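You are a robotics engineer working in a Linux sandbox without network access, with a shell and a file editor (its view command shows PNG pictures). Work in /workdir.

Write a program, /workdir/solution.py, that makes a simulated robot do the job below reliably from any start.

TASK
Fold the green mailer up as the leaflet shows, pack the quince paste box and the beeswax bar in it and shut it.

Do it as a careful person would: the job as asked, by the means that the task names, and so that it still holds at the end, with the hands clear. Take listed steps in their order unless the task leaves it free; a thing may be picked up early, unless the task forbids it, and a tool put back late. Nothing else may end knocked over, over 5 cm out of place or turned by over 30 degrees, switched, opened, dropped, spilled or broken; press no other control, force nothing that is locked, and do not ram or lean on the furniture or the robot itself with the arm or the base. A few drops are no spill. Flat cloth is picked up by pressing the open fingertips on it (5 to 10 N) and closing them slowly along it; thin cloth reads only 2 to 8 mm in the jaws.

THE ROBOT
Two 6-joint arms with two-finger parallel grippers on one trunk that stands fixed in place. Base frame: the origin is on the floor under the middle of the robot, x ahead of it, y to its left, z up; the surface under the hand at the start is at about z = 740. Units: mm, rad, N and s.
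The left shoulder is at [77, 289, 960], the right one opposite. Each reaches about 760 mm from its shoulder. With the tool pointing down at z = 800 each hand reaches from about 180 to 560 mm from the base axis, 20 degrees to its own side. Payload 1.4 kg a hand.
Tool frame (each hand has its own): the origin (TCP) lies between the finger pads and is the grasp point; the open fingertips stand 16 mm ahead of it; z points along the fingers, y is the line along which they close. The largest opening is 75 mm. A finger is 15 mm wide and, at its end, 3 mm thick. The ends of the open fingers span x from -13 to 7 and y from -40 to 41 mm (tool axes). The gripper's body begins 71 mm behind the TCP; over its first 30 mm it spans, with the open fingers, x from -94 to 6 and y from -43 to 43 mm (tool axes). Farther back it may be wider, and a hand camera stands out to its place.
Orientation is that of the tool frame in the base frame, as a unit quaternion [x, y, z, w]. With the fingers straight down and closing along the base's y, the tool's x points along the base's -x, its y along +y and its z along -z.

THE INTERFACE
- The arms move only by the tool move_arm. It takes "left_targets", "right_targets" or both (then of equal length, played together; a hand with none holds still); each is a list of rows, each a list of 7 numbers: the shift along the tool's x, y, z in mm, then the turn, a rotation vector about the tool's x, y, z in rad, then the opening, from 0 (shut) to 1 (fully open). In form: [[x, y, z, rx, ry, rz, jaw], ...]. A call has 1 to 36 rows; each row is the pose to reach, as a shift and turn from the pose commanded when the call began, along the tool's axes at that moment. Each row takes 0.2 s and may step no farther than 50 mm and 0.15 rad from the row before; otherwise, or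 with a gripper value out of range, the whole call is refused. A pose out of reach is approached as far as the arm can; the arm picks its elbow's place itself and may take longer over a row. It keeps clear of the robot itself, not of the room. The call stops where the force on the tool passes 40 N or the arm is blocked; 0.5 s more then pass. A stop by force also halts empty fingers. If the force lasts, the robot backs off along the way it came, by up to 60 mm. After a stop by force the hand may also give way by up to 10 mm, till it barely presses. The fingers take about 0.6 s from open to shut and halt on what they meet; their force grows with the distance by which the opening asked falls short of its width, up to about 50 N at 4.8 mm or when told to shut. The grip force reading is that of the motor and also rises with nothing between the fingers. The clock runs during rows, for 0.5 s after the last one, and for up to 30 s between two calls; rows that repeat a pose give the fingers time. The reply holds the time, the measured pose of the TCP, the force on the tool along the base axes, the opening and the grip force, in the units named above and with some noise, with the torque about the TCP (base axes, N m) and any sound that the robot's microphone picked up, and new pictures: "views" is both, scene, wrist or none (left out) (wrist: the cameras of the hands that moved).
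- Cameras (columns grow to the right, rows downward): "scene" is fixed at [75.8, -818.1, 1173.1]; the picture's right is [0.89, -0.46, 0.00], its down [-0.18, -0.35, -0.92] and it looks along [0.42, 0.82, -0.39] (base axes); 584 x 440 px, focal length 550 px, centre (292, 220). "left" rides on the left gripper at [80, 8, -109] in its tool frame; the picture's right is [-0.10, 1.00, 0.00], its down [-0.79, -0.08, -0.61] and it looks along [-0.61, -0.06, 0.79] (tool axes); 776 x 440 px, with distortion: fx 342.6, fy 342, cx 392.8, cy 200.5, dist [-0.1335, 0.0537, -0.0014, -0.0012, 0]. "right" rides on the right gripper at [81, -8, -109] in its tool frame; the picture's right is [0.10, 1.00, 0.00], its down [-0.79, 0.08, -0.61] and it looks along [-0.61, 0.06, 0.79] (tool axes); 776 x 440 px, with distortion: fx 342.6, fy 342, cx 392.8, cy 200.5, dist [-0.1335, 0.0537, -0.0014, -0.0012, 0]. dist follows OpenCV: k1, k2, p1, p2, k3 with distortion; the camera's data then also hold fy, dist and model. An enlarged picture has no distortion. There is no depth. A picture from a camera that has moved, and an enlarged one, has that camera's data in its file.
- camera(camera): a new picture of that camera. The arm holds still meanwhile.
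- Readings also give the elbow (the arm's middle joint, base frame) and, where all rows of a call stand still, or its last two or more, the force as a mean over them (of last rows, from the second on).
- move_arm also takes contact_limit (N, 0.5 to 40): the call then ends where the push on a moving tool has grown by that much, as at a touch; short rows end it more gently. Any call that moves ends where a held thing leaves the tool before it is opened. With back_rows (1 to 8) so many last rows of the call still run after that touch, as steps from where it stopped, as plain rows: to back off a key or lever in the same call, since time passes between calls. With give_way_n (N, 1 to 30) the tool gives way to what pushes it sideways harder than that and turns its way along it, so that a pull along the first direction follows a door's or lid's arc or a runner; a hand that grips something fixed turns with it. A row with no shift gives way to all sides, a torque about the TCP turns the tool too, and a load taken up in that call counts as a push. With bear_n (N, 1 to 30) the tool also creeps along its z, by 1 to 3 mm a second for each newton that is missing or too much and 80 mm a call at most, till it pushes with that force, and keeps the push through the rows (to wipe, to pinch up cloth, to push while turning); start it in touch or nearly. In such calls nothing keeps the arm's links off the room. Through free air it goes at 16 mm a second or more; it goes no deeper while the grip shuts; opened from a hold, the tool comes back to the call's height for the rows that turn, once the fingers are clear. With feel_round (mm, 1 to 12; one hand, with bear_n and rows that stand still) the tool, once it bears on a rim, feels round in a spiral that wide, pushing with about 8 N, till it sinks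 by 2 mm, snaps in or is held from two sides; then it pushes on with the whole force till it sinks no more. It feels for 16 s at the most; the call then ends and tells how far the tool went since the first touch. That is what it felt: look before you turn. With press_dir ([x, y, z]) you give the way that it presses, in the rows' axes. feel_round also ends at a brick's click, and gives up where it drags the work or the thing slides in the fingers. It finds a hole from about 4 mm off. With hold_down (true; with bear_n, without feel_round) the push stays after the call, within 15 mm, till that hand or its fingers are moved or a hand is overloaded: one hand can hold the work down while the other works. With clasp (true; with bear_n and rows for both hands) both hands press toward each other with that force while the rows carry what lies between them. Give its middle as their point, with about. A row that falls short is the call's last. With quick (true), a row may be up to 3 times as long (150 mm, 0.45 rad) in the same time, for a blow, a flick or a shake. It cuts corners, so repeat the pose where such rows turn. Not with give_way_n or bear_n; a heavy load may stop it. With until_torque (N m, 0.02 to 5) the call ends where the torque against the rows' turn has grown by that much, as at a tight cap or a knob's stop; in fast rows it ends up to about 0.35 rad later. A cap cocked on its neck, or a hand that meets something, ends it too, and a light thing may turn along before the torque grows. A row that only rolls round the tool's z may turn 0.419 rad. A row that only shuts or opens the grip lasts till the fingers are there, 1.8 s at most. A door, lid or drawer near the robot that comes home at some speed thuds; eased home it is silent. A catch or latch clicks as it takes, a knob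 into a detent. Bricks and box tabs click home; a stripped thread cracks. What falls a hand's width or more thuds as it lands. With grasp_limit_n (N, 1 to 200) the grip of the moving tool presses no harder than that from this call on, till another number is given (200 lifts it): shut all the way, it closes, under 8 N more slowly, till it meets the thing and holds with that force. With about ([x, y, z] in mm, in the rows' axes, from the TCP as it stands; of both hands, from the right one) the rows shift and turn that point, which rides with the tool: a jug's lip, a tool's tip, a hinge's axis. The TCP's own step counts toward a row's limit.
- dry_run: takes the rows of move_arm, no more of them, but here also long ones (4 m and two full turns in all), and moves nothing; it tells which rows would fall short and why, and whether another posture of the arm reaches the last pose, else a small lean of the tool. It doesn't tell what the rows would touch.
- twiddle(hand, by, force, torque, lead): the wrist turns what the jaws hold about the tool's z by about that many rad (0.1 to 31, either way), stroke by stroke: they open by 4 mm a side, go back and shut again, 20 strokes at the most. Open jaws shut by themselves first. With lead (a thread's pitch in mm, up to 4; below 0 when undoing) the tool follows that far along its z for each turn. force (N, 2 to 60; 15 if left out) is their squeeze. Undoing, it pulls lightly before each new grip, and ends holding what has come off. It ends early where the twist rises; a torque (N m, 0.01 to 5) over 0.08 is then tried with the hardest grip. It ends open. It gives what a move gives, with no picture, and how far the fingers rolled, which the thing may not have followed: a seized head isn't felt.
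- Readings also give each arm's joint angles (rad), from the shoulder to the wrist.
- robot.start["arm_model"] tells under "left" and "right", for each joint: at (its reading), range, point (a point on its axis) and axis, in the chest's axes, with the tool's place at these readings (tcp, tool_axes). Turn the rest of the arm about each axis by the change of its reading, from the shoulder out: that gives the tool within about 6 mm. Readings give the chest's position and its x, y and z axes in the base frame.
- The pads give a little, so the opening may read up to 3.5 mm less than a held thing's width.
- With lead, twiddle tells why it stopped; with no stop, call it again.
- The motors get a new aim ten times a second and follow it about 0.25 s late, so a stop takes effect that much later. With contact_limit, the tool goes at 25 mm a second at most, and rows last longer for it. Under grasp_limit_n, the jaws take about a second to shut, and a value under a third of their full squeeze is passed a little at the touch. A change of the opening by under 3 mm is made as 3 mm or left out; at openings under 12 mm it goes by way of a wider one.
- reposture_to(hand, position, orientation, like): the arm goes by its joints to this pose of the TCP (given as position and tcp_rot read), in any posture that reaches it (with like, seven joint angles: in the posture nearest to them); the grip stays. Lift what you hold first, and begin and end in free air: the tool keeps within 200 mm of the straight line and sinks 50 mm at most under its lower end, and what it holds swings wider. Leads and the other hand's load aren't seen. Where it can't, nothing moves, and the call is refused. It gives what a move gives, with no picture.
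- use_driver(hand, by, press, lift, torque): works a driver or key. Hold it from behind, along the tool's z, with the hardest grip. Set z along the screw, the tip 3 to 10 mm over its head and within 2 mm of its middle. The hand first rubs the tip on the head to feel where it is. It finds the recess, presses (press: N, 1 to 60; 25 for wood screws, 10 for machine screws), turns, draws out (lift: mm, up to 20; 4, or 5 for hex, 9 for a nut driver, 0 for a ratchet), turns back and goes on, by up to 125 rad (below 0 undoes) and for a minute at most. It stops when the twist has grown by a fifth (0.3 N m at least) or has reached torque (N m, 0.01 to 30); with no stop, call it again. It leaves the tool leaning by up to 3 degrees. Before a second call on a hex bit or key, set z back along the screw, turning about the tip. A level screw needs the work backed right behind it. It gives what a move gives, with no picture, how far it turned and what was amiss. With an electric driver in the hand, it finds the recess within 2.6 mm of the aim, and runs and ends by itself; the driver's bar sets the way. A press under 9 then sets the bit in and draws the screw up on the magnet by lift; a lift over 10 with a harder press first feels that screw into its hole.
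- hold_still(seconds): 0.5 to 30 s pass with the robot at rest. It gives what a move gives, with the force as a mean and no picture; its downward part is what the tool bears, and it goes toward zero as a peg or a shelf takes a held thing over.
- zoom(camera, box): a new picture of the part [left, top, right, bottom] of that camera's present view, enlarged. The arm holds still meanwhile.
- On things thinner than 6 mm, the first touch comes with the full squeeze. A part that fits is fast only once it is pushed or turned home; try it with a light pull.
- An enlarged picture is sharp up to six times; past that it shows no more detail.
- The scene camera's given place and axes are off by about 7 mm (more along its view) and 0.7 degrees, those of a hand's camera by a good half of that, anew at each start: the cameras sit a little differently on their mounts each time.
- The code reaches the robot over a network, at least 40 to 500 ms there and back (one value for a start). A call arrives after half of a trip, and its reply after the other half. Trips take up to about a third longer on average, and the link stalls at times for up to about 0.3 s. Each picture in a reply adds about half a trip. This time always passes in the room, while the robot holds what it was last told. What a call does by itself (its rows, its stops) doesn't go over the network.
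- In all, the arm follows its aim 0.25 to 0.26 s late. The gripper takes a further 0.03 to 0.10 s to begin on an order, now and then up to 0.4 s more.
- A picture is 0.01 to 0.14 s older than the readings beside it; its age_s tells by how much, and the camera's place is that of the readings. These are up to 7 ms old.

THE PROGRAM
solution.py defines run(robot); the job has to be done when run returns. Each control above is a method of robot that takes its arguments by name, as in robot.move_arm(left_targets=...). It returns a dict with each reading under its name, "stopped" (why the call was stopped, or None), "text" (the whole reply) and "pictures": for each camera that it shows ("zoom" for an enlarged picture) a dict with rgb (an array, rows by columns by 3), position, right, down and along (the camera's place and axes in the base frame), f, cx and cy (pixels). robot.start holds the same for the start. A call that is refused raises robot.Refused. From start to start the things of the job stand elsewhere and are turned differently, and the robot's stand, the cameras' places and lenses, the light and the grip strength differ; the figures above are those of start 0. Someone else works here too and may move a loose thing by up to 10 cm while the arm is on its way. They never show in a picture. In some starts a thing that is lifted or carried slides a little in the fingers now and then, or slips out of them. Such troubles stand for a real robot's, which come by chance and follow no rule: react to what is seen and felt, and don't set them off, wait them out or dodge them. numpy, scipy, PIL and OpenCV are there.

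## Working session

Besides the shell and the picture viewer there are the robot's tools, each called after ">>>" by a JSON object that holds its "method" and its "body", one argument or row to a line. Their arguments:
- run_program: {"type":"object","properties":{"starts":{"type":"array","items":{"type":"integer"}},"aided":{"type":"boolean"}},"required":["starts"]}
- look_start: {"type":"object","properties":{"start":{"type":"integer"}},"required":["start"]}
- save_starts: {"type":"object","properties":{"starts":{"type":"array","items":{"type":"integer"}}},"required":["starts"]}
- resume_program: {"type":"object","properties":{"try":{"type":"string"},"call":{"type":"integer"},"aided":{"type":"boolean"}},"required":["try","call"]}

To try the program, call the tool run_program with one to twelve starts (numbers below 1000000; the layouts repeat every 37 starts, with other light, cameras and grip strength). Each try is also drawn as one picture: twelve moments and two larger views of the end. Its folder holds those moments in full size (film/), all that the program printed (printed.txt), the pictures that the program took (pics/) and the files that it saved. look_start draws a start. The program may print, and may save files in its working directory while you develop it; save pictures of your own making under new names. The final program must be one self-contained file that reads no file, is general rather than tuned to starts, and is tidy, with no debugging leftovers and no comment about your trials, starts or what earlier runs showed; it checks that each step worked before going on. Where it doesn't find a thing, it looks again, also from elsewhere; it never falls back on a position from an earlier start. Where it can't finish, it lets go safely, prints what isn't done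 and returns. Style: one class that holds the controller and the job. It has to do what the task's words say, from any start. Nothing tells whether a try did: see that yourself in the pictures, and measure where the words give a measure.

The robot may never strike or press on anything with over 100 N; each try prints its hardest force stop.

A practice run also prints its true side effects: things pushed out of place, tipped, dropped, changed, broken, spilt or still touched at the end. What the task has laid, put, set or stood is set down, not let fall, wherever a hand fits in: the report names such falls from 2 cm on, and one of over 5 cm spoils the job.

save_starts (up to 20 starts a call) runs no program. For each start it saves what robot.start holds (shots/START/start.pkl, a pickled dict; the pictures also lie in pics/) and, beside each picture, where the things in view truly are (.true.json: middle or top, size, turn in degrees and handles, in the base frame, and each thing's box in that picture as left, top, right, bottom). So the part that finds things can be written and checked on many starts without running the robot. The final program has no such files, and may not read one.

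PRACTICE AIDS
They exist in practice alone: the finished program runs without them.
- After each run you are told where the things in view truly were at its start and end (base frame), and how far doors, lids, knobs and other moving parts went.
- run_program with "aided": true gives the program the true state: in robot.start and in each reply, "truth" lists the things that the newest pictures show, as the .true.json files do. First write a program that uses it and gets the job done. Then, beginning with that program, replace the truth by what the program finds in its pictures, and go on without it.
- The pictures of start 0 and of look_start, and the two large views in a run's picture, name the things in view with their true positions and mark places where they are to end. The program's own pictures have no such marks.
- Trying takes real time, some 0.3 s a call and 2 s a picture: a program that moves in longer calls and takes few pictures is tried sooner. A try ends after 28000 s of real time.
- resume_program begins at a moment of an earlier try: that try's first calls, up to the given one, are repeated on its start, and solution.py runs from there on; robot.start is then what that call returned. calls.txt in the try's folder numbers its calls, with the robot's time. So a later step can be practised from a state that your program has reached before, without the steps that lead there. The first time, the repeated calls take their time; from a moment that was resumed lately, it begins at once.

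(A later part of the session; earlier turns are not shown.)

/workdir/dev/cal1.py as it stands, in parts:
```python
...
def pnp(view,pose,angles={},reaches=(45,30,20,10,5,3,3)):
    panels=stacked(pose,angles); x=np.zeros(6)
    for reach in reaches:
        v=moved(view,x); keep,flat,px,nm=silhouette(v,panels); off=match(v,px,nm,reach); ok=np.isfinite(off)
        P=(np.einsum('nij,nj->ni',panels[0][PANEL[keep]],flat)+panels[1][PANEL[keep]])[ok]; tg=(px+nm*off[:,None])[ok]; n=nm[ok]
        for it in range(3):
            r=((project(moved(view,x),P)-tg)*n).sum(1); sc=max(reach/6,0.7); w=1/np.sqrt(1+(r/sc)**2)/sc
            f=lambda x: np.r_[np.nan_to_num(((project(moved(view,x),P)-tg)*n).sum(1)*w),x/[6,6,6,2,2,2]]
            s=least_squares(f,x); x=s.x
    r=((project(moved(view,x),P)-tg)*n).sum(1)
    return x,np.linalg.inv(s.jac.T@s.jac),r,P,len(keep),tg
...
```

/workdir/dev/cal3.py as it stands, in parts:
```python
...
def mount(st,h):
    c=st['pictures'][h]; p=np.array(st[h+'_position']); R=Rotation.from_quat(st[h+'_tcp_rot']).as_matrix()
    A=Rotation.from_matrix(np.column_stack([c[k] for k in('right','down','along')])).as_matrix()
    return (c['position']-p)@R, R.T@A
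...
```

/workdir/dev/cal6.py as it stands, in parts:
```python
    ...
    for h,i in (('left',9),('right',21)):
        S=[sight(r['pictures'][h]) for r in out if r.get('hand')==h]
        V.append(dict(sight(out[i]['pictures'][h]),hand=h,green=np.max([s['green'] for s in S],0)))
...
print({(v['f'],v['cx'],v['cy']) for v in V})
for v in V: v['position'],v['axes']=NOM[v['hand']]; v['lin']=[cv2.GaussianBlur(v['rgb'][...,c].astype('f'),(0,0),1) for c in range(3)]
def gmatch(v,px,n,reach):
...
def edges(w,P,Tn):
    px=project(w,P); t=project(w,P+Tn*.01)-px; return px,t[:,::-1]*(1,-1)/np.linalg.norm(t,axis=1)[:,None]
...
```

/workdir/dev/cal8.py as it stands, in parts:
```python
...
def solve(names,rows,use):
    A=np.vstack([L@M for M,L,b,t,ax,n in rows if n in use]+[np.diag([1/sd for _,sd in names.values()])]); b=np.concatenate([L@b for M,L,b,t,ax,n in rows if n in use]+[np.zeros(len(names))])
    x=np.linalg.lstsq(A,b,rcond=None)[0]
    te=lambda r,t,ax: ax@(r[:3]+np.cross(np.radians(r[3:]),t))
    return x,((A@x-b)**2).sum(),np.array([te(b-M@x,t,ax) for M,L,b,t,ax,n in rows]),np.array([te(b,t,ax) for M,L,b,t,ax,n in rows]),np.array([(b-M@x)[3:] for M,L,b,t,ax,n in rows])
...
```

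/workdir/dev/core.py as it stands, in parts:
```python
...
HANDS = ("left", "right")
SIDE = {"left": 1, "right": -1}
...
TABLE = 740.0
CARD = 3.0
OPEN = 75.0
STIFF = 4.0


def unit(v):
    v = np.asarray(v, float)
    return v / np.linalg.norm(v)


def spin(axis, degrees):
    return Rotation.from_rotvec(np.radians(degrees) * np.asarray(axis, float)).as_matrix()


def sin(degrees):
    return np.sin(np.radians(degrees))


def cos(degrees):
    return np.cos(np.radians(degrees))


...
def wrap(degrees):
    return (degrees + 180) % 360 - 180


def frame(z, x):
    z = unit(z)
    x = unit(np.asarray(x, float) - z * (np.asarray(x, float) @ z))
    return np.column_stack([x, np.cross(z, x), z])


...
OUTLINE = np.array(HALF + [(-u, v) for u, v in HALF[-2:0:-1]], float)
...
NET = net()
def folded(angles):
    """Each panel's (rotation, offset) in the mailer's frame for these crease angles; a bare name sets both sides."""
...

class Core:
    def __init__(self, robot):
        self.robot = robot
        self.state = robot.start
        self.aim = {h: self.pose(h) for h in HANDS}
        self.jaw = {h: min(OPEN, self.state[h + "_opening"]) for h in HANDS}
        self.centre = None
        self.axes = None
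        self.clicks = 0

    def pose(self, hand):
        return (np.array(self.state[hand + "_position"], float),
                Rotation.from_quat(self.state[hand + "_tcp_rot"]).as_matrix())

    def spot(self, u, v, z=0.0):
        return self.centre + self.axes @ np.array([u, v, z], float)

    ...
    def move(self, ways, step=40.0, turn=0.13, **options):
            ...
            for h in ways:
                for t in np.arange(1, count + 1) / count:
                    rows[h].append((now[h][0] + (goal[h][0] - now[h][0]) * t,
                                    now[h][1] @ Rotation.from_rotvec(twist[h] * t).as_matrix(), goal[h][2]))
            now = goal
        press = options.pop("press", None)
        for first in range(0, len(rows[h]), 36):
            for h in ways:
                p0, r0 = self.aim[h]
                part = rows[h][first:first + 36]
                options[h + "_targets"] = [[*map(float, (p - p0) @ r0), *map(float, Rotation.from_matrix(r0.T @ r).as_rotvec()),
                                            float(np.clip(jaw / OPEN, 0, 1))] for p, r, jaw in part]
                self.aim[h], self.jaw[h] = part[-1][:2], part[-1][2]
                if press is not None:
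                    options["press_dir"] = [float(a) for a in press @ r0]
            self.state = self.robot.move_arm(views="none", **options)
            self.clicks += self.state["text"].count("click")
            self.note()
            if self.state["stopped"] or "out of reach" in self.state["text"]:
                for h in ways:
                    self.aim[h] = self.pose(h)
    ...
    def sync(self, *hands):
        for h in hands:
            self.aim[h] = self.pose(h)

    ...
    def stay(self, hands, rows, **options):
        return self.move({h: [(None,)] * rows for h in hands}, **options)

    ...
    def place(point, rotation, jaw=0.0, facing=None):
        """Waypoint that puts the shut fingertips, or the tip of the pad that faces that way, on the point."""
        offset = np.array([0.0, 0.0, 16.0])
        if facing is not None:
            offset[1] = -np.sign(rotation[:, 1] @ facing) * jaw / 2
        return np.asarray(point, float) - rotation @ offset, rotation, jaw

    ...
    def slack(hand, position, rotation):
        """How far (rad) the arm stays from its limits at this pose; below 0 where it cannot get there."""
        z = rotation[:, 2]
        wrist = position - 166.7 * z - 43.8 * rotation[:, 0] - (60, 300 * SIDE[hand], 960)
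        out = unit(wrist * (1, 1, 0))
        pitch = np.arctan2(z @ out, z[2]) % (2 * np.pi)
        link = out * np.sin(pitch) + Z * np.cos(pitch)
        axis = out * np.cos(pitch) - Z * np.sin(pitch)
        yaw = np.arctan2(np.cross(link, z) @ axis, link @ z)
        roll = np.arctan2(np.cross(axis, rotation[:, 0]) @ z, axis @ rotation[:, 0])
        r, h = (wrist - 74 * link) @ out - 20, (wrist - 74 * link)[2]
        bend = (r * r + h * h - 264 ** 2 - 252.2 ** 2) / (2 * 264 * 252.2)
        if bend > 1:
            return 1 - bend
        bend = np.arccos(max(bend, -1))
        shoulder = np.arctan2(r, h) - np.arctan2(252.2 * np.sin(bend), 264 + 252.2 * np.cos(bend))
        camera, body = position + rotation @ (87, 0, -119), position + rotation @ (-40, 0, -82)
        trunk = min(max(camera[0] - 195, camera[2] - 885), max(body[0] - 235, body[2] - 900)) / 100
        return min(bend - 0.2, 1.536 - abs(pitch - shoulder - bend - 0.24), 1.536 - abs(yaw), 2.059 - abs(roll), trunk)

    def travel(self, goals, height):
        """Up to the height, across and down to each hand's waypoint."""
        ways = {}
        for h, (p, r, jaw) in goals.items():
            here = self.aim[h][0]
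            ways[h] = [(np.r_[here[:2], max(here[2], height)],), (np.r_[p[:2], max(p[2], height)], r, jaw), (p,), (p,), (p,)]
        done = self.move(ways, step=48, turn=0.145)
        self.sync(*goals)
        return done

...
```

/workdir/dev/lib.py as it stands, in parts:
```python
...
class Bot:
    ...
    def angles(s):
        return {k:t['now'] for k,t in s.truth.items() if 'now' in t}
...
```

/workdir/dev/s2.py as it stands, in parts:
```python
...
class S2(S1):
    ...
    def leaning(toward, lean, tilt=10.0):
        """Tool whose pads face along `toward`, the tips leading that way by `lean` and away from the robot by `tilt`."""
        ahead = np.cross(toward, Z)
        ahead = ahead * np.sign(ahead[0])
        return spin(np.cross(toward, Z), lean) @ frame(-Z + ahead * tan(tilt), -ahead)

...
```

```bash
cd /workdir; python3 - <<'E'
import pickle
st,out=pickle.load(open('/workdir/runs/062_start0/cal.pkl','rb'))
for t in out[1]['truth']: print(t)
E
cat runs/061_start0/log.txt | cut -c1-220 | tail -32; python3 dev/top.py
```

```text
{'name': 'green mailer', 'centre': [433.0, -103.0, 741.0], 'size': [196.0, 118.0, 3.0], 'yaw': -14.0, 'tilt': 0, 'foot_top_z': [740.0, 743.0]}
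{'name': 'quince paste box', 'centre': [486.0, 309.0, 749.0], 'size': [85.0, 48.0, 19.0], 'yaw': 53.0, 'tilt': 0, 'foot_top_z': [740.0, 759.0]}
{'name': 'green mailer inside', 'top': [434.0, -99.0, 743.0], 'size': [152.0, 91.0], 'yaw': -14.0}
{'name': 'beeswax bar', 'centre': [346.0, -350.0, 749.0], 'size': [78.0, 42.0, 18.0], 'yaw': -18.0, 'tilt': 0, 'foot_top_z': [740.0, 758.0]}
{'name': 'green mailer left back ear', 'centre': [338.0, 14.0, 741.0], 'handles': [[317.0, 15.0, 741.0]], 'moves': 'turns', 'axis': [0.25, 0.97, 0.0], 'pivot': [364.0, 10.0, 741.0], 'now': 0.0, 'shut_open': [90.0, 0.0]}
{'name': 'green mailer left lid wing', 'centre': [371.0, 101.0, 741.0], 'handles': [[350.0, 118.0, 741.0]], 'moves': 'turns', 'axis': [0.25, 0.97, 0.0], 'pivot': [393.0, 92.0, 741.0], 'now': 0.0, 'shut_open': [90.0, 0.0]}
{'name': 'green mailer front wall', 'centre': [411.0, -192.0, 741.0], 'moves': 'turns', 'axis': [-0.97, 0.25, 0.0], 'pivot': [419.0, -160.0, 741.0], 'now': 0.0, 'shut_open': [90.0, 0.0]}
{'name': 'green mailer left outer wall', 'centre': [306.0, -71.0, 741.0], 'moves': 'turns', 'axis': [0.25, 0.97, 0.0], 'pivot': [338.0, -79.0, 741.0], 'now': -0.0, 'shut_open': [90.0, 0.0]}
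{'name': 'green mailer left wall top', 'centre': [272.0, -62.0, 741.0], 'moves': 'turns', 'axis': [0.25, 0.97, 0.0], 'pivot': [275.0, -63.0, 741.0], 'now': 0.0, 'shut_open': [90.0, 0.0]}
{'name': 'green mailer left front ear', 'centre': [293.0, -161.0, 741.0], 'handles': [[274.0, -152.0, 741.0]], 'moves': 'turns', 'axis': [0.25, 0.97, 0.0], 'pivot': [318.0, -169.0, 741.0], 'now': -0.0, 'shut_open': [90.0, 0.0]}
{'name': 'green mailer left inner wall', 'centre': [237.0, -53.0, 741.0], 'handles': [[214.0, -47.0, 741.0]], 'moves': 'turns', 'axis': [0.25, 0.97, 0.0], 'pivot': [268.0, -61.0, 741.0], 'now': 0.0, 'shut_open': [90.0, 0.0]}
{'name': 'green mailer back wall', 'centre': [456.0, -14.0, 741.0], 'moves': 'turns', 'axis': [0.97, -0.25, 0.0], 'pivot': [448.0, -46.0, 741.0], 'now': -0.0, 'shut_open': [90.0, 0.0]}
{'name': 'green mailer lid', 'centre': [478.0, 73.0, 741.0], 'moves': 'turns', 'axis': [0.97, -0.25, 0.0], 'pivot': [464.0, 17.0, 741.0], 'now': -0.0, 'shut_open': [90.0, 0.0]}
{'name': 'green mailer right front ear', 'centre': [528.0, -221.0, 741.0], 'handles': [[549.0, -222.0, 741.0]], 'moves': 'turns', 'axis': [-0.25, -0.97, 0.0], 'pivot': [502.0, -216.0, 741.0], 'now': -0.0, 'shut_open': [90.0, 0.0]}
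{'name': 'green mailer tuck flap', 'centre': [499.0, 156.0, 741.0], 'handles': [[505.0, 176.0, 741.0]], 'moves': 'turns', 'axis': [0.97, -0.25, 0.0], 'pivot': [492.0, 128.0, 741.0], 'now': -0.0, 'shut_open': [90.0, 0.0]}
{'name': 'green mailer right outer wall', 'centre': [560.0, -136.0, 741.0], 'moves': 'turns', 'axis': [-0.25, -0.97, 0.0], 'pivot': [528.0, -128.0, 741.0], 'now': -0.0, 'shut_open': [90.0, 0.0]}
  iron right tip [88.6 -4.4 73. ] lag [ 2.4 -0.6 -2.6] F [ 1.1 -1.6  6.6] open 0.0
  iron right tip [85.4 -5.  71.1] lag [ 5.6 -0.  -6. ] F [ 5.4 -2.1 15.1] open 0.0
# ridge t None box [451.0, 6.0, 741.0] -93.0 0 {'rlw': 103, 'tf': 50, 'rwt': 94, 'row': 90, 'riw': 86, 'l': 4, 'llw': 103, 'bw': 91, 'lwt': 92, 'fw': 90, 'liw': 87, 'lfe': 90}
    at [8, 8, 197] err [-1, 0, -3] lag [1, -3, 4] F [4, 7, 3] holder [86, -6, 70] [7, -1, 19]
    at [9, -32, 173] err [1, -1, -1] lag [0, -3, 5] F [4, 7, 2] holder [86, -6, 70] [7, -1, 20]
    at [10, -54, 145] err [1, -1, 3] lag [0, -2, 3] F [1, 4, 2] holder [86, -6, 70] [6, 0, 19]
# tuck t None box [451.0, 7.0, 741.0] -93.0 0 {'rlw': 103, 'tf': 59, 'rwt': 94, 'row': 90, 'riw': 86, 'l': 44, 'llw': 103, 'bw': 91, 'lwt': 92, 'fw': 90, 'liw': 87, 'lfe': 90}
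    at [8, -58, 127] err [-1, -6, 4] lag [0, 4, -1] F [0, 1, 3] holder [86, -6, 70] [7, -1, 19]
# tuck t None box [451.0, 7.0, 741.0] -93.0 0 {'rlw': 103, 'tf': 68, 'rwt': 94, 'row': 90, 'riw': 86, 'l': 51, 'llw': 103, 'bw': 91, 'lwt': 92, 'fw': 90, 'liw': 87, 'lfe': 90}
    at [8, -55, 114] err [-1, -10, -1] lag [1, 14, 0] F [-1, -1, 4] holder [86, -6, 70] [6, -1, 19]
# tuck t None box [451.0, 7.0, 741.0] -93.0 0 {'rlw': 103, 'tf': 82, 'rwt': 94, 'row': 90, 'riw': 86, 'l': 54, 'llw': 103, 'bw': 91, 'lwt': 92, 'fw': 90, 'liw': 87, 'lfe': 90}
    at [7, -48, 110] err [-1, -7, -2] lag [3, 22, 2] F [-3, -7, 3] holder [86, -6, 70] [7, -2, 20]
# tuck t None box [451.0, 7.0, 741.0] -93.0 0 {'rlw': 103, 'tf': 97, 'rwt': 94, 'row': 90, 'riw': 86, 'l': 55, 'llw': 103, 'bw': 90, 'lwt': 92, 'fw': 90, 'liw': 87, 'lfe': 90}
    at [8, -41, 112] err [-1, 0, 0] lag [4, 24, 3] F [-5, -11, 2] holder [86, -6, 70] [8, -2, 20]
# tuck t None box [451.0, 7.0, 741.0] -93.0 0 {'rlw': 103, 'tf': 108, 'rwt': 94, 'row': 90, 'riw': 86, 'l': 52, 'llw': 103, 'bw': 90, 'lwt': 92, 'fw': 90, 'liw': 87, 'lfe': 90}
    at [8, -49, 91] err [0, -1, -4] lag [3, 15, 6] F [-1, -4, 1] holder [86, -6, 70] [7, -1, 20]
# entered t None box [451.0, 7.0, 741.0] -93.0 0 {'rlw': 103, 'tf': 107, 'rwt': 94, 'row': 90, 'riw': 86, 'l': 63, 'llw': 103, 'bw': 90, 'lwt': 92, 'fw': 90, 'liw': 87, 'lfe': 90}
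    at [9, -50, 83] err [0, 0, 1] lag [2, 15, 5] F [2, 1, 2] holder [86, -6, 70] [6, 0, 19]
# entered t None box [451.0, 7.0, 741.0] -93.0 0 {'rlw': 103, 'tf': 106, 'rwt': 94, 'row': 90, 'riw': 86, 'l': 67, 'llw': 103, 'bw': 90, 'lwt': 92, 'fw': 90, 'liw': 87, 'lfe': 90}
    at [9, -51, 74] err [1, 1, 2] lag [2, 14, 2] F [0, -2, 5] holder [86, -6, 70] [7, -1, 20]
# entered t None box [451.0, 7.0, 741.0] -93.0 0 {'rlw': 103, 'tf': 106, 'rwt': 94, 'row': 90, 'riw': 86, 'l': 72, 'llw': 103, 'bw': 90, 'lwt': 92, 'fw': 90, 'liw': 87, 'lfe': 90}
    at [11, -1, 90] err [2, 7, 3] lag [-2, -3, -1] F [-2, -5, 2] holder [86, -6, 70] [7, -1, 19]
# entered t None box [451.0, 7.0, 741.0] -93.0 0 {'rlw': 103, 'tf': 103, 'rwt': 94, 'row': 90, 'riw': 86, 'l': 69, 'llw': 103, 'bw': 90, 'lwt': 92, 'fw': 90, 'liw': 87, 'lfe': 90}
    at [11, -14, 92] err [2, 14, 3] lag [-4, -17, -4] F [0, 1, 2] holder [86, -6, 70] [7, 0, 19]
# entered t None box [451.0, 7.0, 741.0] -93.0 0 {'rlw': 103, 'tf': 103, 'rwt': 94, 'row': 90, 'riw': 86, 'l': 70, 'llw': 103, 'bw': 90, 'lwt': 92, 'fw': 90, 'liw': 87, 'lfe': 90}
# free t None box [448.0, 3.0, 741.0] -93.0 0 {'rlw': 103, 'tf': 103, 'rwt': 94, 'row': 90, 'riw': 86, 'l': 70, 'llw': 103, 'bw': 91, 'lwt': 92, 'fw': 89, 'liw': 87, 'lfe': 90}
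  on lid left tip [ 10.6 -23.2  72.4] lag [-4.1 -8.2 -2.8] F [0.2 0.5 2.9] open 54.4
# down t None box [448.0, 3.0, 741.0] -93.0 0 {'rlw': 103, 'tf': 94, 'rwt': 94, 'row': 90, 'riw': 86, 'l': 86, 'llw': 103, 'bw': 91, 'lwt': 92, 'fw': 89, 'liw': 87, 'lfe': 90}
  on lid left tip [ 10.6 -23.4  62.6] lag [-4.  -8.  -4.8] F [-1.9 -2.8 16.5] open 54.0
# down t None box [448.0, 3.0, 741.0] -93.0 0 {'rlw': 103, 'tf': 88, 'rwt': 94, 'row': 90, 'riw': 86, 'l': 92, 'llw': 103, 'bw': 91, 'lwt': 92, 'fw': 89, 'liw': 87, 'lfe': 90}
# end t None box [448.0, 3.0, 741.0] -93.0 0 {'rlw': 103, 'tf': 88, 'rwt': 94, 'row': 90, 'riw': 86, 'l': 92, 'llw': 103, 'bw': 91, 'lwt': 92, 'fw': 89, 'liw': 87, 'lfe': 90, 'low': 90, 'lbe': 90}
# end t None box [448.0, 3.0, 741.0] -93.0 0 {'rlw': 103, 'tf': 88, 'rwt': 94, 'row': 90, 'riw': 86, 'l': 92, 'llw': 103, 'bw': 91, 'lwt': 92, 'fw': 89, 'liw': 87, 'lfe': 90, 'low': 90, 'lbe': 90}
```

View /workdir/pics/m.png

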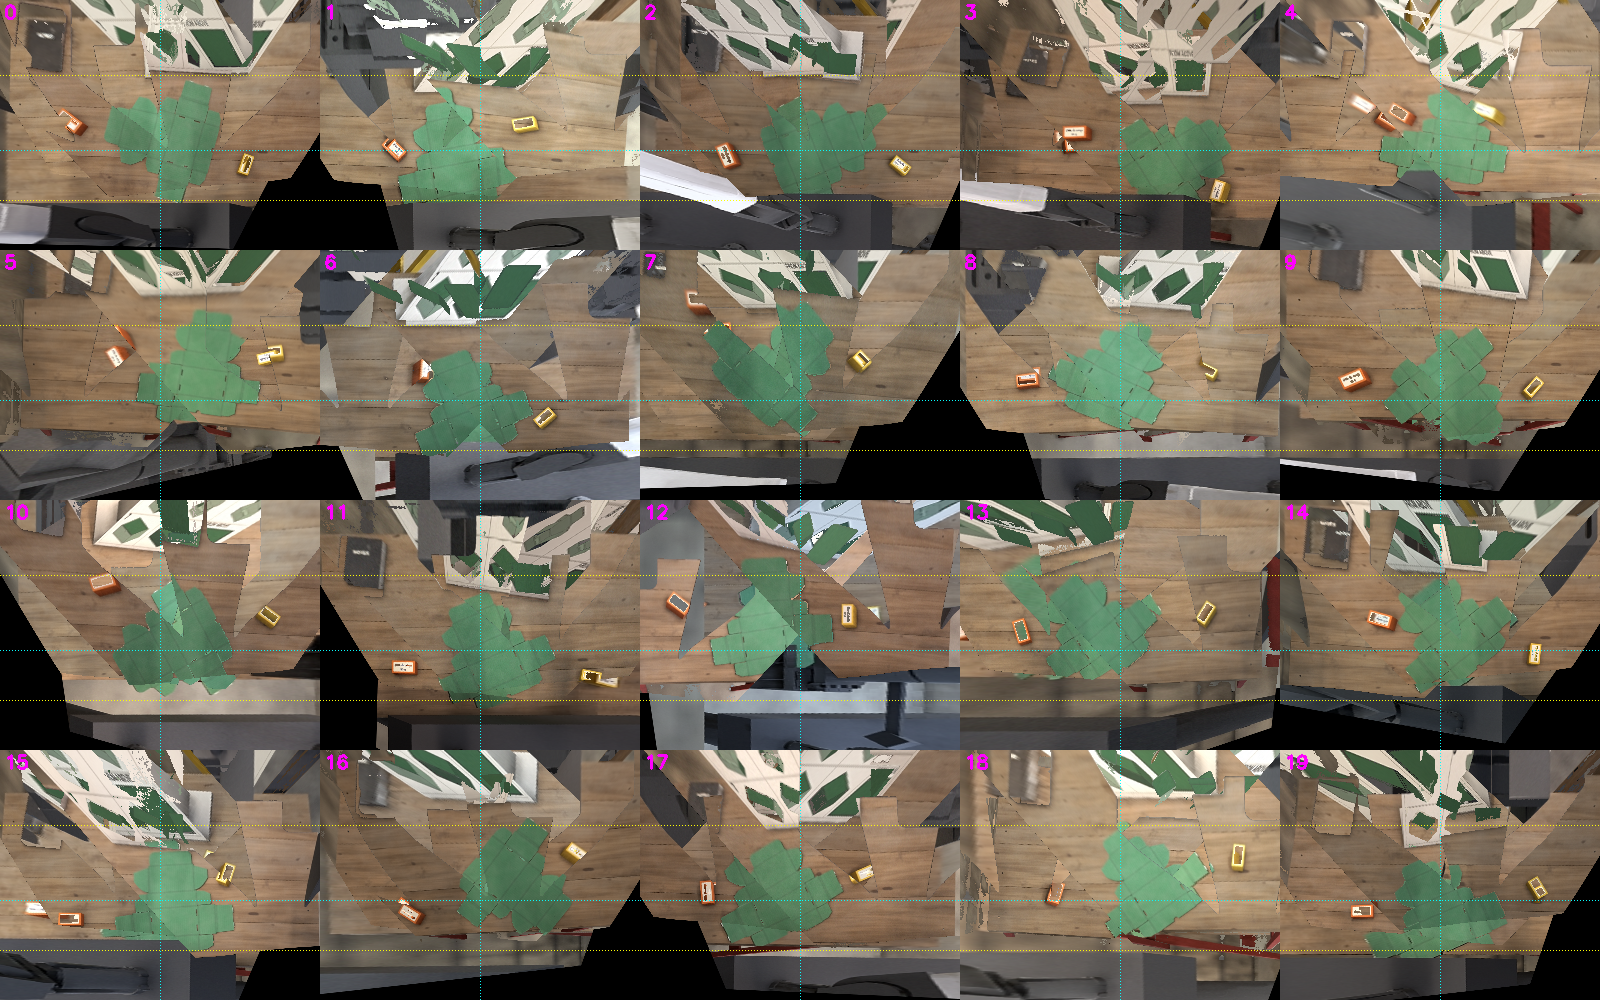

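```bash
cd /workdir; for r in 041 053 054 055 057 061; do echo == $r; sed -n '5,30p' runs/${r}_start0/solution.py; done; tail -3 runs/061_start0/calls.txt; tail -2 runs/053_start0/calls.txt | cut -c1-200
```

```text
== 041
class J(Dbg,S4): pass
def run(robot):
    j=J(robot); j.look('start',update=True)
    j.fold_front(); j.fold_back()
    if min(j.ang('back wall'),j.ang('front wall'))<70: return
    j.turn_to_face()
    w,h=j.fold_ears()
    j.fold_side(-1,w,h)
== 053
class J(Dbg,S4): pass
def run(robot):
    j=J(robot); j.look('start',update=True); j.roles(); j.jaw['left']=0; j.jaw['right']=0
    j.withdraw('right',85)
    j.fold_side(1,*j.steady(1,26))
    j.rest('left','right'); j.look('end',500)
== 054
class J(Dbg,S5): pass
def run(robot):
    j=J(robot); j.look('start',update=True,size=1300); j.roles()
    j.pack('quince paste box',-1); j.rest('left')
    j.pack('beeswax bar',1)
    j.fold_wings()
    j.shut()
== 055
class J(Dbg,S5): pass
def run(robot):
    j=J(robot); j.look('start',update=True,size=500); j.roles()
    j.fold_wings()
    j.shut()
== 057
class J(Dbg,S5): pass
def run(robot):
    j=J(robot); j.look('start',update=True,size=500); j.roles(); j.jaw['right']=0
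    j.crease_tuck()
    j.shut()
== 061
class J(Dbg,S5): pass
def run(robot):
    j=J(robot); j.look('start',update=True,size=500); j.roles(); j.jaw['left']=0
    j.shut()
478 610.8 s zoom
479 621.5 s hold_still
480 621.5 s zoom
343 452.4 s move_arm
344 452.5 s zoom
```

```bash
cd /workdir/dev; mkdir -p old; cp core.py see.py s?.py dbg.py old/; python3 - <<'E'
s=open('core.py').read()
s=s.replace('''class Core:
    def __init__(self, robot):
        self.robot = robot
        self.state = robot.start
''','''def linkage(hand, position, rotation):
    """The arm at this tool pose: a point on each joint's axis, the axes, and how far (rad) it stays from its limits."""
    z = rotation[:, 2]
    foot = np.array([60, 300 * SIDE[hand], 960.0])
    wrist = position - 166.7 * z - 43.8 * rotation[:, 0]
    out = unit((wrist - foot) * (1, 1, 0))
    across = np.array([-out[1], out[0], 0])
    pitch = np.arctan2(z @ out, z[2]) % (2 * np.pi)
    link = out * np.sin(pitch) + Z * np.cos(pitch)
    axis = out * np.cos(pitch) - Z * np.sin(pitch)
    yaw = np.arctan2(z @ across, link @ z)
    roll = np.arctan2(-axis @ rotation[:, 1], axis @ rotation[:, 0])
    shoulder, knuckle = foot + 20 * out, wrist - 74 * link
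    r, h = (knuckle - shoulder) @ out, (knuckle - shoulder)[2]
    stretch = (r * r + h * h - 264 ** 2 - 252.2 ** 2) / (2 * 264 * 252.2)
    bend = np.arccos(np.clip(stretch, -1, 1))
    lift = np.arctan2(r, h) - np.arctan2(252.2 * np.sin(bend), 264 + 252.2 * np.cos(bend))
    elbow = shoulder + 264 * (out * np.sin(lift) + Z * np.cos(lift))
    margin = min(bend - 0.2 - max(0, stretch - 1), 1.536 - abs(pitch - lift - bend - 0.24), 1.536 - abs(yaw), 2.059 - abs(roll))
    return np.array([foot, shoulder, elbow, knuckle, wrist, wrist]), np.array([Z, across, across, across, axis, z]), margin


def arm_error(hand, position, rotation, flaws):
    """The motion (turn, shift) from the tool's pose as read to its true pose.

    The flaws are six joint offsets and two tilts of the arm's foot (degrees), and the foot's shift; the joints also sag."""
    points, axes, _ = linkage(hand, position, rotation)
    sag = SAG * (np.cross(points[4] + 45 * rotation[:, 2] - points, -Z) * axes).sum(1)
    turns = np.vstack([axes, X, Y]) * np.radians(flaws[:8] + np.r_[sag, 0, 0])[:, None]
    shift = np.cross(turns, position - points[[0, 1, 2, 3, 4, 5, 0, 0]]).sum(0) + flaws[8:]
    return Rotation.from_rotvec(turns.sum(0)).as_matrix(), shift


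class Core:
    def __init__(self, robot):
        self.robot = robot
        self.state = robot.start
        self.flaws = {h: np.zeros(len(FLAW_SPREAD)) for h in HANDS}
        self.mount = {h: np.zeros(len(MOUNT_SPREAD)) for h in HANDS}
        self.angles = {}
''')
s=s.replace('''STIFF = 4.0
''','''STIFF = 4.0
SAG = np.array([0, 2.0, 2.6, 8.6, 8.6, 0]) / 1000
FLAW_SPREAD = np.array([1, 1.5, 2, 2.5, 2.5, 2.5, 0.6, 0.6, 4, 4, 4])
MOUNT_SPREAD = np.array([3.5, 3.5, 3.5, 0.35, 0.35, 0.35])
''')
s=s.replace('''    def pose(self, hand):
        return (np.array(self.state[hand + "_position"], float),
                Rotation.from_quat(self.state[hand + "_tcp_rot"]).as_matrix())
''','''    def reading(self, hand):
        return (np.array(self.state[hand + "_position"], float),
                Rotation.from_quat(self.state[hand + "_tcp_rot"]).as_matrix())

    def pose(self, hand):
        position, rotation = self.reading(hand)
        turn, shift = arm_error(hand, position, rotation, self.flaws[hand])
        return position + shift, turn @ rotation

    def as_read(self, hand, position, rotation):
        read = position, rotation
        for _ in range(2):
            turn, shift = arm_error(hand, *read, self.flaws[hand])
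            read = position - shift, turn.T @ rotation
        return read
''')
s=s.replace('''                p0, r0 = self.aim[h]
                part = rows[h][first:first + 36]
                options[h + "_targets"] = [[*map(float, (p - p0) @ r0), *map(float, Rotation.from_matrix(r0.T @ r).as_rotvec()),
                                            float(np.clip(jaw / OPEN, 0, 1))] for p, r, jaw in part]
''','''                p0, r0 = self.as_read(h, *self.aim[h])
                part = rows[h][first:first + 36]
                options[h + "_targets"] = [[*map(float, (p - p0) @ r0), *map(float, Rotation.from_matrix(r0.T @ r).as_rotvec()),
                                            float(np.clip(row[2] / OPEN, 0, 1))] for row in part for p, r in [self.as_read(h, *row[:2])]]
''')
a=s.index('        z = rotation[:, 2]\n        wrist = position - 166.7 * z - 43.8 * rotation[:, 0] - (60'); b=s.index('        camera, body = position')
s=s[:a]+s[b:]
s=s.replace("return min(bend - 0.2, 1.536 - abs(pitch - shoulder - bend - 0.24), 1.536 - abs(yaw), 2.059 - abs(roll), trunk)","return min(linkage(hand, position, rotation)[2], trunk)")
s=s.replace("step=48, turn=0.145","step=46, turn=0.14")
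open('core.py','w').write(s)
E
python3 - <<'E'
import sys; sys.path.insert(0,'/workdir/dev')
from core import *
import importlib.util,time
sp=importlib.util.spec_from_file_location('oc','/workdir/dev/old/core.py'); oc=importlib.util.module_from_spec(sp); sp.loader.exec_module(oc)
rng=np.random.default_rng(0)
for i in range(5):
    p=np.array([400,0,800])+rng.normal(0,60,3); R=Rotation.from_rotvec(rng.normal(0,.4,3)).as_matrix()@frame(-Z,-X)
    print(Core.slack('left',p,R),oc.Core.slack('left',p,R))
t=time.time()
for i in range(200): arm_error('left',p,R,np.ones(11))
print((time.time()-t)/200)
E
cat > see.py <<'E'
from core import *
from scipy import ndimage

FINGER = np.array([(5.8, 14.9, -28.8), (5.8, 6.7, -6.8), (5.8, 2.9, 16.2), (4.3, 0, 17.2), (-7.5, 0, 14.2), (-17.7, 0, 2.2), (-37, 0, -27.8), (-47.7, 0, -42.8)])
FINGER_ROOT = np.array([(7, 0, -62), (7, 36, -62), (-70, 0, -62), (-70, 36, -62)])
BODY = np.array([(x, y, z) for x, wide, z in ((-94, 50, -64), (-30, 50, -64), (-94, 50, -100), (-30, 50, -100), (-74, 30, -230), (-14, 30, -230)) for y in (wide, -wide)], float)
SLOT = [(89.2, 18.5), (89.2, 43), (93.8, 43), (93.8, 18.5)]


def sight(picture):
    """A picture with its camera (`axes`: right, down and along as columns) and how green each pixel is."""
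    axes = Rotation.from_matrix(np.column_stack([picture[k] for k in ("right", "down", "along")])).as_matrix()
    red, green, blue = cv2.split(cv2.GaussianBlur(np.ascontiguousarray(picture["rgb"]).astype("f"), (0, 0), 0.7))
    excess = green - 0.75 * red - 0.25 * blue
    return dict(picture, axes=axes, position=np.array(picture["position"], float), excess=excess,
                green=np.clip((excess / (green + 8) - 0.08) / 0.14, 0, 1), wood=(red > 1.15 * blue + 5) & (excess < 0))


def corrected(view, mount, flaws=None):
    """The view of a hand's camera, put where that camera truly is."""
    position, axes = view["position"], view["axes"]
    if flaws is not None:
        turn, shift = arm_error(view["hand"], *view["tool"], flaws)
        position, axes = view["tool"][0] + shift + turn @ (position - view["tool"][0]), turn @ axes
    return dict(view, position=position + axes @ mount[:3], axes=axes @ spin(mount[3:], 1))


def project(view, points):
    """Pixels of base-frame points; NaN for points far outside the lens' field."""
    d = (points - view["position"]) @ view["axes"]
    x, y = d[..., 0] / d[..., 2], d[..., 1] / d[..., 2]
    r2 = x * x + y * y
    k1, k2, p1, p2, _ = view.get("dist", np.zeros(5))
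    scale = np.where((d[..., 2] > 10) & (r2 < 6), 1 + k1 * r2 + k2 * r2 * r2, np.nan)
    x, y = x * scale + 2 * p1 * x * y + p2 * (r2 + 2 * x * x), y * scale + p1 * (r2 + 2 * y * y) + 2 * p2 * x * y
    return np.stack([view["cx"] + view["f"] * x, view["cy"] + view.get("fy", view["f"]) * y], -1)


def sample(image, pixels):
    flat = np.nan_to_num(pixels, nan=-9).reshape(-1, 2)
    return ndimage.map_coordinates(image, flat.T[::-1], float, order=1, cval=np.nan).reshape(pixels.shape[:-1])


def along_line(corners, spacing):
    """Points along a line of corners, with the line's direction at each."""
    found = []
    for a, b in zip(corners, corners[1:]):
        count = int(np.linalg.norm(b - a) // spacing)
        found += [(a + (b - a) * (i + 0.5) / count, unit(b - a)) for i in range(count)]
    return found


def panel_borders():
    """Points along every panel's border as it lies flat: panel numbers, points, outward normals, and whether each is a cut edge."""
    loops = [(n, corners, 1) for n, (*_, corners) in enumerate(NET.values())]
    loops += [(0, [(u * a, v * b) for u, v in SLOT], -1) for a in (1, -1) for b in (1, -1)]
    found = []
    for number, corners, sense in loops:
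        corners = np.array([(*c, 0) for c in corners + corners[:1]], float)
        for point, direction in along_line(corners, 4.5):
            normal = np.cross(direction, Z)
            normal *= sense * np.sign(normal @ (point - corners.mean(0)))
            hinge = any(way is not None and abs((point[:2] - at) @ way[:2]) < 0.5 and abs(normal @ way) > 0.99
                        and min(np.dot(c, abs(way[1::-1])) for c in panel) < point[:2] @ abs(way[1::-1]) < max(np.dot(c, abs(way[1::-1])) for c in panel)
                        for _, at, way, panel in NET.values())
            found.append((number, point, normal, not hinge, sense < 0))
    return tuple(map(np.array, zip(*found)))


PANEL, BORDER, OUTWARD, CUT, IN_SLOT = panel_borders()


def stacked(place, angles):
    """Rotations and offsets of all panels in the base frame, for a mailer at (x, y, yaw)."""
    frames = folded(angles)
    turn = spin(Z, place[2])
    return (np.array([turn @ frames[name][0] for name in NET]),
            np.array([turn @ frames[name][1] + (*place[:2], TABLE) for name in NET]))


def carried(frames, numbers, points):
    return np.einsum("nij,nj->ni", frames[0][numbers], points) + frames[1][numbers]


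def first_hit(panels, eye, points):
    """How far toward each point (1 = at the point) the line of sight meets card; inf where it meets none."""
    nearest = np.full(len(points), np.inf)
    for rotation, offset, (*_, corners) in zip(*panels, NET.values()):
        origin, rays = (eye - offset) @ rotation, (points - eye) @ rotation
        t = (CARD * (origin[2] > CARD / 2) - origin[2]) / rays[:, 2]
        a = np.array(corners, float)
        b = np.roll(a, -1, 0) - a
        off = (origin + rays * t[:, None])[:, None, :2] - a
        sides = b[:, 0] * off[..., 1] - b[:, 1] * off[..., 0]
        inside = (t > 0) & ((sides >= 0).all(1) | (sides <= 0).all(1))
        nearest[inside] = np.minimum(nearest, t)[inside]
    return nearest


def normals_at(view, points, directions):
    """Picture normals of edges that run these ways, to the left of each as the picture shows it."""
    tangent = project(view, points + directions) - project(view, points)
    return tangent[:, ::-1] * (1, -1) / np.linalg.norm(tangent, axis=1)[:, None]


def mailer_outline(view, panels):
    """The border points where green should end in this view, against the background, a slot or a brown cut edge."""
    rotation, eye = panels[0][PANEL], view["position"]
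    above = ((eye - panels[1][PANEL]) * rotation[:, :, 2]).sum(1) > CARD / 2
    flat = BORDER + Z * CARD * above[:, None]
    points = carried(panels, PANEL, flat)
    out = np.einsum("nij,nj->ni", rotation, OUTWARD)
    along = np.cross(out, rotation[:, :, 2]) * np.where(above, 1, -1)[:, None]
    aside = np.cross(along, points - eye)
    aside /= np.linalg.norm(aside, axis=1)[:, None]
    wide = (aside * out).sum(1)
    clear = np.isinf(first_hit(panels, eye, points + 2 * aside)) & np.isinf(first_hit(panels, eye, points + 6 * aside))
    brown = IN_SLOT | CUT & (((eye - points) * out).sum(1) > 0.4 * np.linalg.norm(eye - points, axis=1))
    seen = first_hit(panels, eye, points - 2 * out) > 0.995
    normal = normals_at(view, points, along)
    keep = (clear | brown) & seen & (wide > 0.1) & np.isfinite(sample(view["green"], project(view, points)) + normal[:, 0])
    return PANEL[keep], flat[keep], normal[keep]


def finger_outline(view, tool):
    found = [found for s in (1, -1) for found in along_line((FINGER + Y * OPEN / 2)[::s] * (1, s, 1), 2.0)]
    points, directions = map(np.array, zip(*found))
    numbers = np.zeros(len(points), int)
    return numbers, points, normals_at(view, carried(tool, numbers, points), directions @ tool[0][0].T)


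def match(view, pixels, normals, reach):
    """Along each normal, the offset of the nearest clear step from green to something else; NaN where there is none."""
    steps = np.arange(-reach - 4, reach + 4.1)
    line = pixels[:, None] + normals[:, None] * steps[:, None]
    green, excess = sample(view["green"], line), sample(view["excess"], line)
    drop = np.nan_to_num((green[:, :-8] + green[:, 2:-6]) / 2 - np.minimum(green[:, 5:-3], green[:, 6:-2]))
    slope = np.nan_to_num(excess[:, 3:-5] - excess[:, 5:-3])
    steps = steps[4:-4]
    best = (drop + 0.1 * slope / (1 + slope.max(1, initial=0)[:, None]) - 0.3 * np.abs(steps) / reach).argmax(1)
    weight = np.maximum(slope, 1e-3) ** 2 * (np.abs(steps - steps[best][:, None]) < 3)
    return np.where(drop[np.arange(len(best)), best] > 0.45, (weight * steps).sum(1) / weight.sum(1), np.nan)


def fit_edges(model, outline, spread, reaches):
    """Robust Gauss-Newton on edges. `model` turns parameters into views and frames; the parameters are 0 give or take `spread`.

    Gives the parameters, their remaining spread, and for each outline point its frame's number and whether it lies on an edge."""
    x = np.zeros(len(spread))
    for reach in reaches:
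        views, frames = model(x)
        picks = [outline(view, frames) for view in views]

        def pixels(x):
            views, frames = model(x)
            return [project(view, carried(frames, *pick[:2])) for view, pick in zip(views, picks)]

        here, normals = pixels(x), np.concatenate([pick[2] for pick in picks])
        offsets = np.concatenate([match(view, at, pick[2], reach) for view, at, pick in zip(views, here, picks)])
        slopes = np.column_stack([((np.concatenate(pixels(x + 0.01 * d)) - np.concatenate(here)) * normals).sum(1) * 100 for d in np.diag(spread)])
        usable = np.isfinite(offsets + slopes.sum(1))
        step, misses = np.zeros(len(x)), offsets[usable]
        for scale in (reach, reach / 2, reach / 4, reach / 4):
            weighted = slopes[usable].T / (1 + (misses / max(scale, 1)) ** 2) / max(2.5, reach / 2) ** 2
            certainty = weighted @ slopes[usable] + np.eye(len(x))
            step = np.linalg.solve(certainty, weighted @ offsets[usable] - x / spread)
            misses = offsets[usable] - slopes[usable] @ step
        x = x + step * spread
    return x, spread * np.sqrt(np.diag(np.linalg.inv(certainty))), np.concatenate([pick[0] for pick in picks]), np.abs(offsets) < 2.5


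def ground(xs, ys, height):
    """A grid of points over the table; rows go along x."""
    return np.stack([*np.meshgrid(xs, ys, indexing="ij"), np.full((len(xs), len(ys)), TABLE + height)], -1)


def search_blank(views):
    """The place (x, y, yaw) where the flat mailer best covers what is green and leaves out what is wood."""
    cell, half = 6.0, 48
    xs, ys = np.arange(-100, 950, cell), np.arange(-650, 650, cell)
    pixels = [project(view, ground(xs, ys, CARD)) for view in views]
    green, wood = (sum(np.nan_to_num(sample(view[k].astype("f"), at)) for view, at in zip(views, pixels)) for k in ("green", "wood"))
    green, wood = (np.float32(votes / (green + wood + 0.3)) for votes in (green, wood))
    best = (-np.inf,)
    for yaw in range(0, 360, 4):
        turn = spin(Z, yaw)[:2, :2]
        shape = np.zeros((2 * half + 1,) * 2, "f")
        cv2.fillPoly(shape, [np.int32(np.round((OUTLINE - (0, 70)) @ turn.T / cell + half)[:, ::-1])], 1)
        ring = cv2.dilate(shape, np.ones((7, 7))) - shape
        score = cv2.matchTemplate(green - wood, shape, cv2.TM_CCORR) - cv2.matchTemplate(green, ring, cv2.TM_CCORR)
        i, j = np.unravel_index(score.argmax(), score.shape)
        best = max(best, (score[i, j], *(np.array([xs[i + half], ys[j + half]]) - turn @ (0, 70)), wrap(yaw)))
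    return np.array(best[1:])


class See(Core):
    def snap(self, hand):
        """A new picture from the hand's camera, with both hands' readings."""
        picture = self.robot.camera(camera=hand)["pictures"][hand]
        return dict(sight(picture), hand=hand, tool=self.reading(hand), grippers=[(h, self.reading(h), self.state[h + "_opening"]) for h in HANDS])

    def unmasked(self, view):
        return corrected(view, self.mount[view["hand"]], self.flaws[view["hand"]])

    def masked(self, view):
        """The view with the grippers blanked out."""
        true = self.unmasked(view)
        hidden = np.zeros(view["green"].shape, "u1")
        for hand, (position, rotation), jaw in view["grippers"]:
            turn, shift = arm_error(hand, position, rotation, self.flaws[hand])
            for s in (1, -1):
                finger = np.vstack([FINGER[::-1], FINGER_ROOT]) * (1, s, 1) + Y * s * jaw / 2
                for part in (finger[:7], np.vstack([finger[:2], finger[6:]]), BODY):
                    corners = project(true, position + shift + part @ (turn @ rotation).T)
                    corners = corners[np.isfinite(corners).all(1)]
                    if len(corners):
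                        cv2.fillConvexPoly(hidden, cv2.convexHull(np.int32(corners)), 1)
        return dict(view, green=np.where(cv2.dilate(hidden, np.ones((7, 7))), np.nan, view["green"]))

    def put(self, place):
        self.centre, self.axes = np.array([*place[:2], TABLE]), spin(Z, place[2])
        self.U, self.V = self.axes[:, 0], self.axes[:, 1]

    def look_from(self, x, middle, apart, height, lean, tilt):
        """Pictures from both hands, held at either side of a line along x."""
        self.travel({h: self.place((x, middle + apart * SIDE[h], TABLE + height), self.leaning(-Y * SIDE[h], lean, tilt), OPEN) for h in HANDS}, TABLE + 100)
        self.stay(HANDS, 1)
        return [self.snap(h) for h in HANDS]

    def fit_arms(self, shots):
        for hand in HANDS:
            own = [view for view in shots if view["hand"] == hand]
            view = dict(own[0], **{k: np.max([shot[k] for shot in own], 0) for k in ("green", "excess")})
            tool = view["tool"][1][None], view["tool"][0][None]
            self.mount[hand], *_, found = fit_edges(lambda x: ([corrected(view, x)], tool), finger_outline, MOUNT_SPREAD, (30, 20, 10, 5, 4, 4))
            print('mount', hand, self.mount[hand], found.mean())
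        start = search_blank([self.unmasked(view) for view in shots])
        views = [self.masked(view) for view in shots]
        flaws = lambda x: dict(zip(HANDS, x[3:].reshape(2, -1)))
        x, *_, found = fit_edges(lambda x: ([corrected(v, self.mount[v["hand"]], flaws(x)[v["hand"]]) for v in views], stacked(start + x[:3], {})),
                                 mailer_outline, np.r_[20, 20, 6, FLAW_SPREAD, FLAW_SPREAD], (50, 40, 25, 15, 8, 4, 4))
        self.flaws = flaws(x)
        self.put(start + x[:3])
        print('arms', start, start + x[:3], self.flaws, found.mean(), len(found))
        return found.mean()

    def calibrate(self):
        """Find the flat mailer and use it as a target to measure how each camera sits and how far each arm is off its readings."""
        shots = self.look_from(305, 0, 140, 200, 0, -20)
        self.put(search_blank(shots))
        middle = np.clip(self.spot(0, 60)[1], -90, 90)
        for posture in ((400, middle, 115, 125, 8, 8), (400, middle, 130, 105, 48, 12), (425, middle, 105, 135, 15, 26)):
            shots += self.look_from(*posture)
        self.fit_arms(shots)
        self.sync(*HANDS)
        return shots

    def track(self, views, free=(), spread=(10, 10, 4), loose=8.0, reaches=(20, 12, 6, 4, 4)):
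        start = np.r_[self.centre[:2], self.yaw, [self.angles.get(name, 0) for name in free]]
        model = lambda x: (views, stacked((start + x)[:3], {**self.angles, **dict(zip(free, (start + x)[3:]))}))
        x, left, numbers, found = fit_edges(model, mailer_outline, np.r_[spread, [loose] * len(free)], reaches)
        return start + x, left, numbers, found
E
cat > t_cal.py <<'E'
import pickle,time
from see import *
from cal6 import NOM
E
cat > t_cal.py <<'E'
import pickle,time
from see import *
np.set_printoptions(precision=1,suppress=True,linewidth=190)
V,MX,sh,NOM=pickle.load(open('cal6.pkl','rb'))
class R: pass
def overlay(v,panels,pick=None):
    im=np.ascontiguousarray(v['rgb']).copy(); im[np.isnan(v['green'])]//=2; im[np.isnan(v['green']),2]+=60
    n,p,nm=mailer_outline(v,panels); px=project(v,carried(panels,n,p)); off=match(v,px,nm,4)
    for a,b,o in zip(px,nm,off):
        cv2.line(im,tuple(np.int32(a.round())),tuple(np.int32((a+2*b).round())),(255,255,0) if abs(o)<2.5 else (255,0,0),2)
    return im
if __name__=='__main__':
  for k in (0,37,74,111):
    st,out=pickle.load(open(f'/workdir/runs/062_start{k}/cal.pkl','rb')); r=R(); r.start=st; j=See(r); shots=[]
    for i in (1,2,4,7,13,14,16,19):
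        h=out[i+1]['hand']; v=sight(out[i+1]['pictures'][h]); Rr=v['axes']@NOM[h][1].T; p=v['position']-Rr@NOM[h][0]
        shots.append(dict(v,hand=h,tool=(p,Rr),grippers=[(h,(p,Rr),75)]))
    t=time.time(); j.fit_arms(shots); print(time.time()-t)
    if k==0:
        T=[cv2.resize(overlay(j.unmasked(j.masked(v)),stacked((*j.centre[:2],j.yaw),{})),None,fx=.82,fy=.82,interpolation=cv2.INTER_AREA) for v in shots]
        cv2.imwrite('/workdir/pics/m.png',np.vstack([np.hstack(T[i:i+3]) for i in (0,3)])[...,::-1])
  print(MX[:8])
E
python3 t_cal.py
```

```text
0.5356477391465579 0.5356477391465582
1.166754139349623 1.166754139349623
-0.41867580255359516 -0.41867580255359516
0.18755400621162877 0.18755400621162877
1.0353413543612209 1.0353413543612209
0.0003101098537445068
mount left [-5.2 -3.3  3.4  0.1 -0.1  0.1] 0.9274193548387096
mount right [-1.1  4.5  1.2 -0.1 -0.1 -0.1] 0.9435483870967742
arms [420.7 -99.3 -16. ] [ 428.3 -106.7  -15.3] {'left': array([-1.1, -1. ,  0.6, -2.2, -0.9,  1.4, -0.1, -0.6, -2. , -1.1,  2.2]), 'right': array([-0.6,  0.4, -0.2,  1.2,  0.7, -0.5,  0.3, -1. ,  1.7,  1.4,  2. ])} 0.8534923339011925 1761
3.742300271987915
mount left [ 2.5 -0.4  2.   0.1  0.2  0.3] 0.9112903225806451
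mount right [-3.  -2.9 -6.5  0.1 -0.   0.1] 0.9516129032258065
arms [420.7 -99.3 -16. ] [ 429.3 -106.2  -15.2] {'left': array([-0.9, -1.3,  0.7, -2.3, -0.9,  1.6,  0.1, -0.3, -1.4, -0.9,  3.3]), 'right': array([-0.4,  0.6, -0.1,  0.9,  0.6, -0.2,  0.4, -1. ,  1. ,  1.1,  2.9])} 0.8336061102018549 1833
4.076366186141968
mount left [ 3.7 -1.3  0.9 -0.   0.1  0.1] 0.9193548387096774
mount right [-1.8 -1.8 -2.1  0.1  0.   0.1] 0.9435483870967742
arms [420.7 -99.3 -16. ] [ 429.1 -107.   -15.3] {'left': array([-1. , -0.8,  0.4, -2.2, -0.8,  1.5, -0.2, -0.6, -1.7,  0.8,  1.5]), 'right': array([-0.5,  0.4,  0.2,  0.6,  0.3, -0.6,  0.3, -0.8,  1.3, -0.5,  3.8])} 0.8362541073384447 1826
3.047015428543091
mount left [-2.7 -4.3 -1.   0.1 -0.   0.1] 0.9274193548387096
mount right [ 3.8 -3.   4.5  0.   0.1 -0.1] 0.967741935483871
arms [414.7 -99.3 -16. ] [ 429.2 -107.9  -15.4] {'left': array([-1.2, -0.8,  0.2, -2.1, -0.7,  1.8, -0.1, -0.6, -2.4,  1.1,  1.6]), 'right': array([-0.7,  0.4, -0.1,  1.1,  0.4, -0.9,  0.6, -1.4,  1.7, -0.7, -1.1])} 0.8620315046170559 1841
4.080336809158325
[[-5.2 -3.3  2.9 -0.1 -0.   0.2]
 [-1.3  4.4  1.1 -0.3 -0.  -0.4]
 [ 3.1 -0.2  1.2 -0.1 -0.   0.6]
 [-3.9 -2.6 -6.9  0.1  0.3 -0. ]
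 [ 4.7 -1.5  0.5 -0.3 -0.2  0.1]
 [-3.3 -1.1 -2.8  0.2  0.6 -0. ]
 [-1.9 -3.  -1.6  0.6 -0.3  0.3]
 [ 2.5 -3.7  4.7 -0.3  0.5 -0.3]]
```

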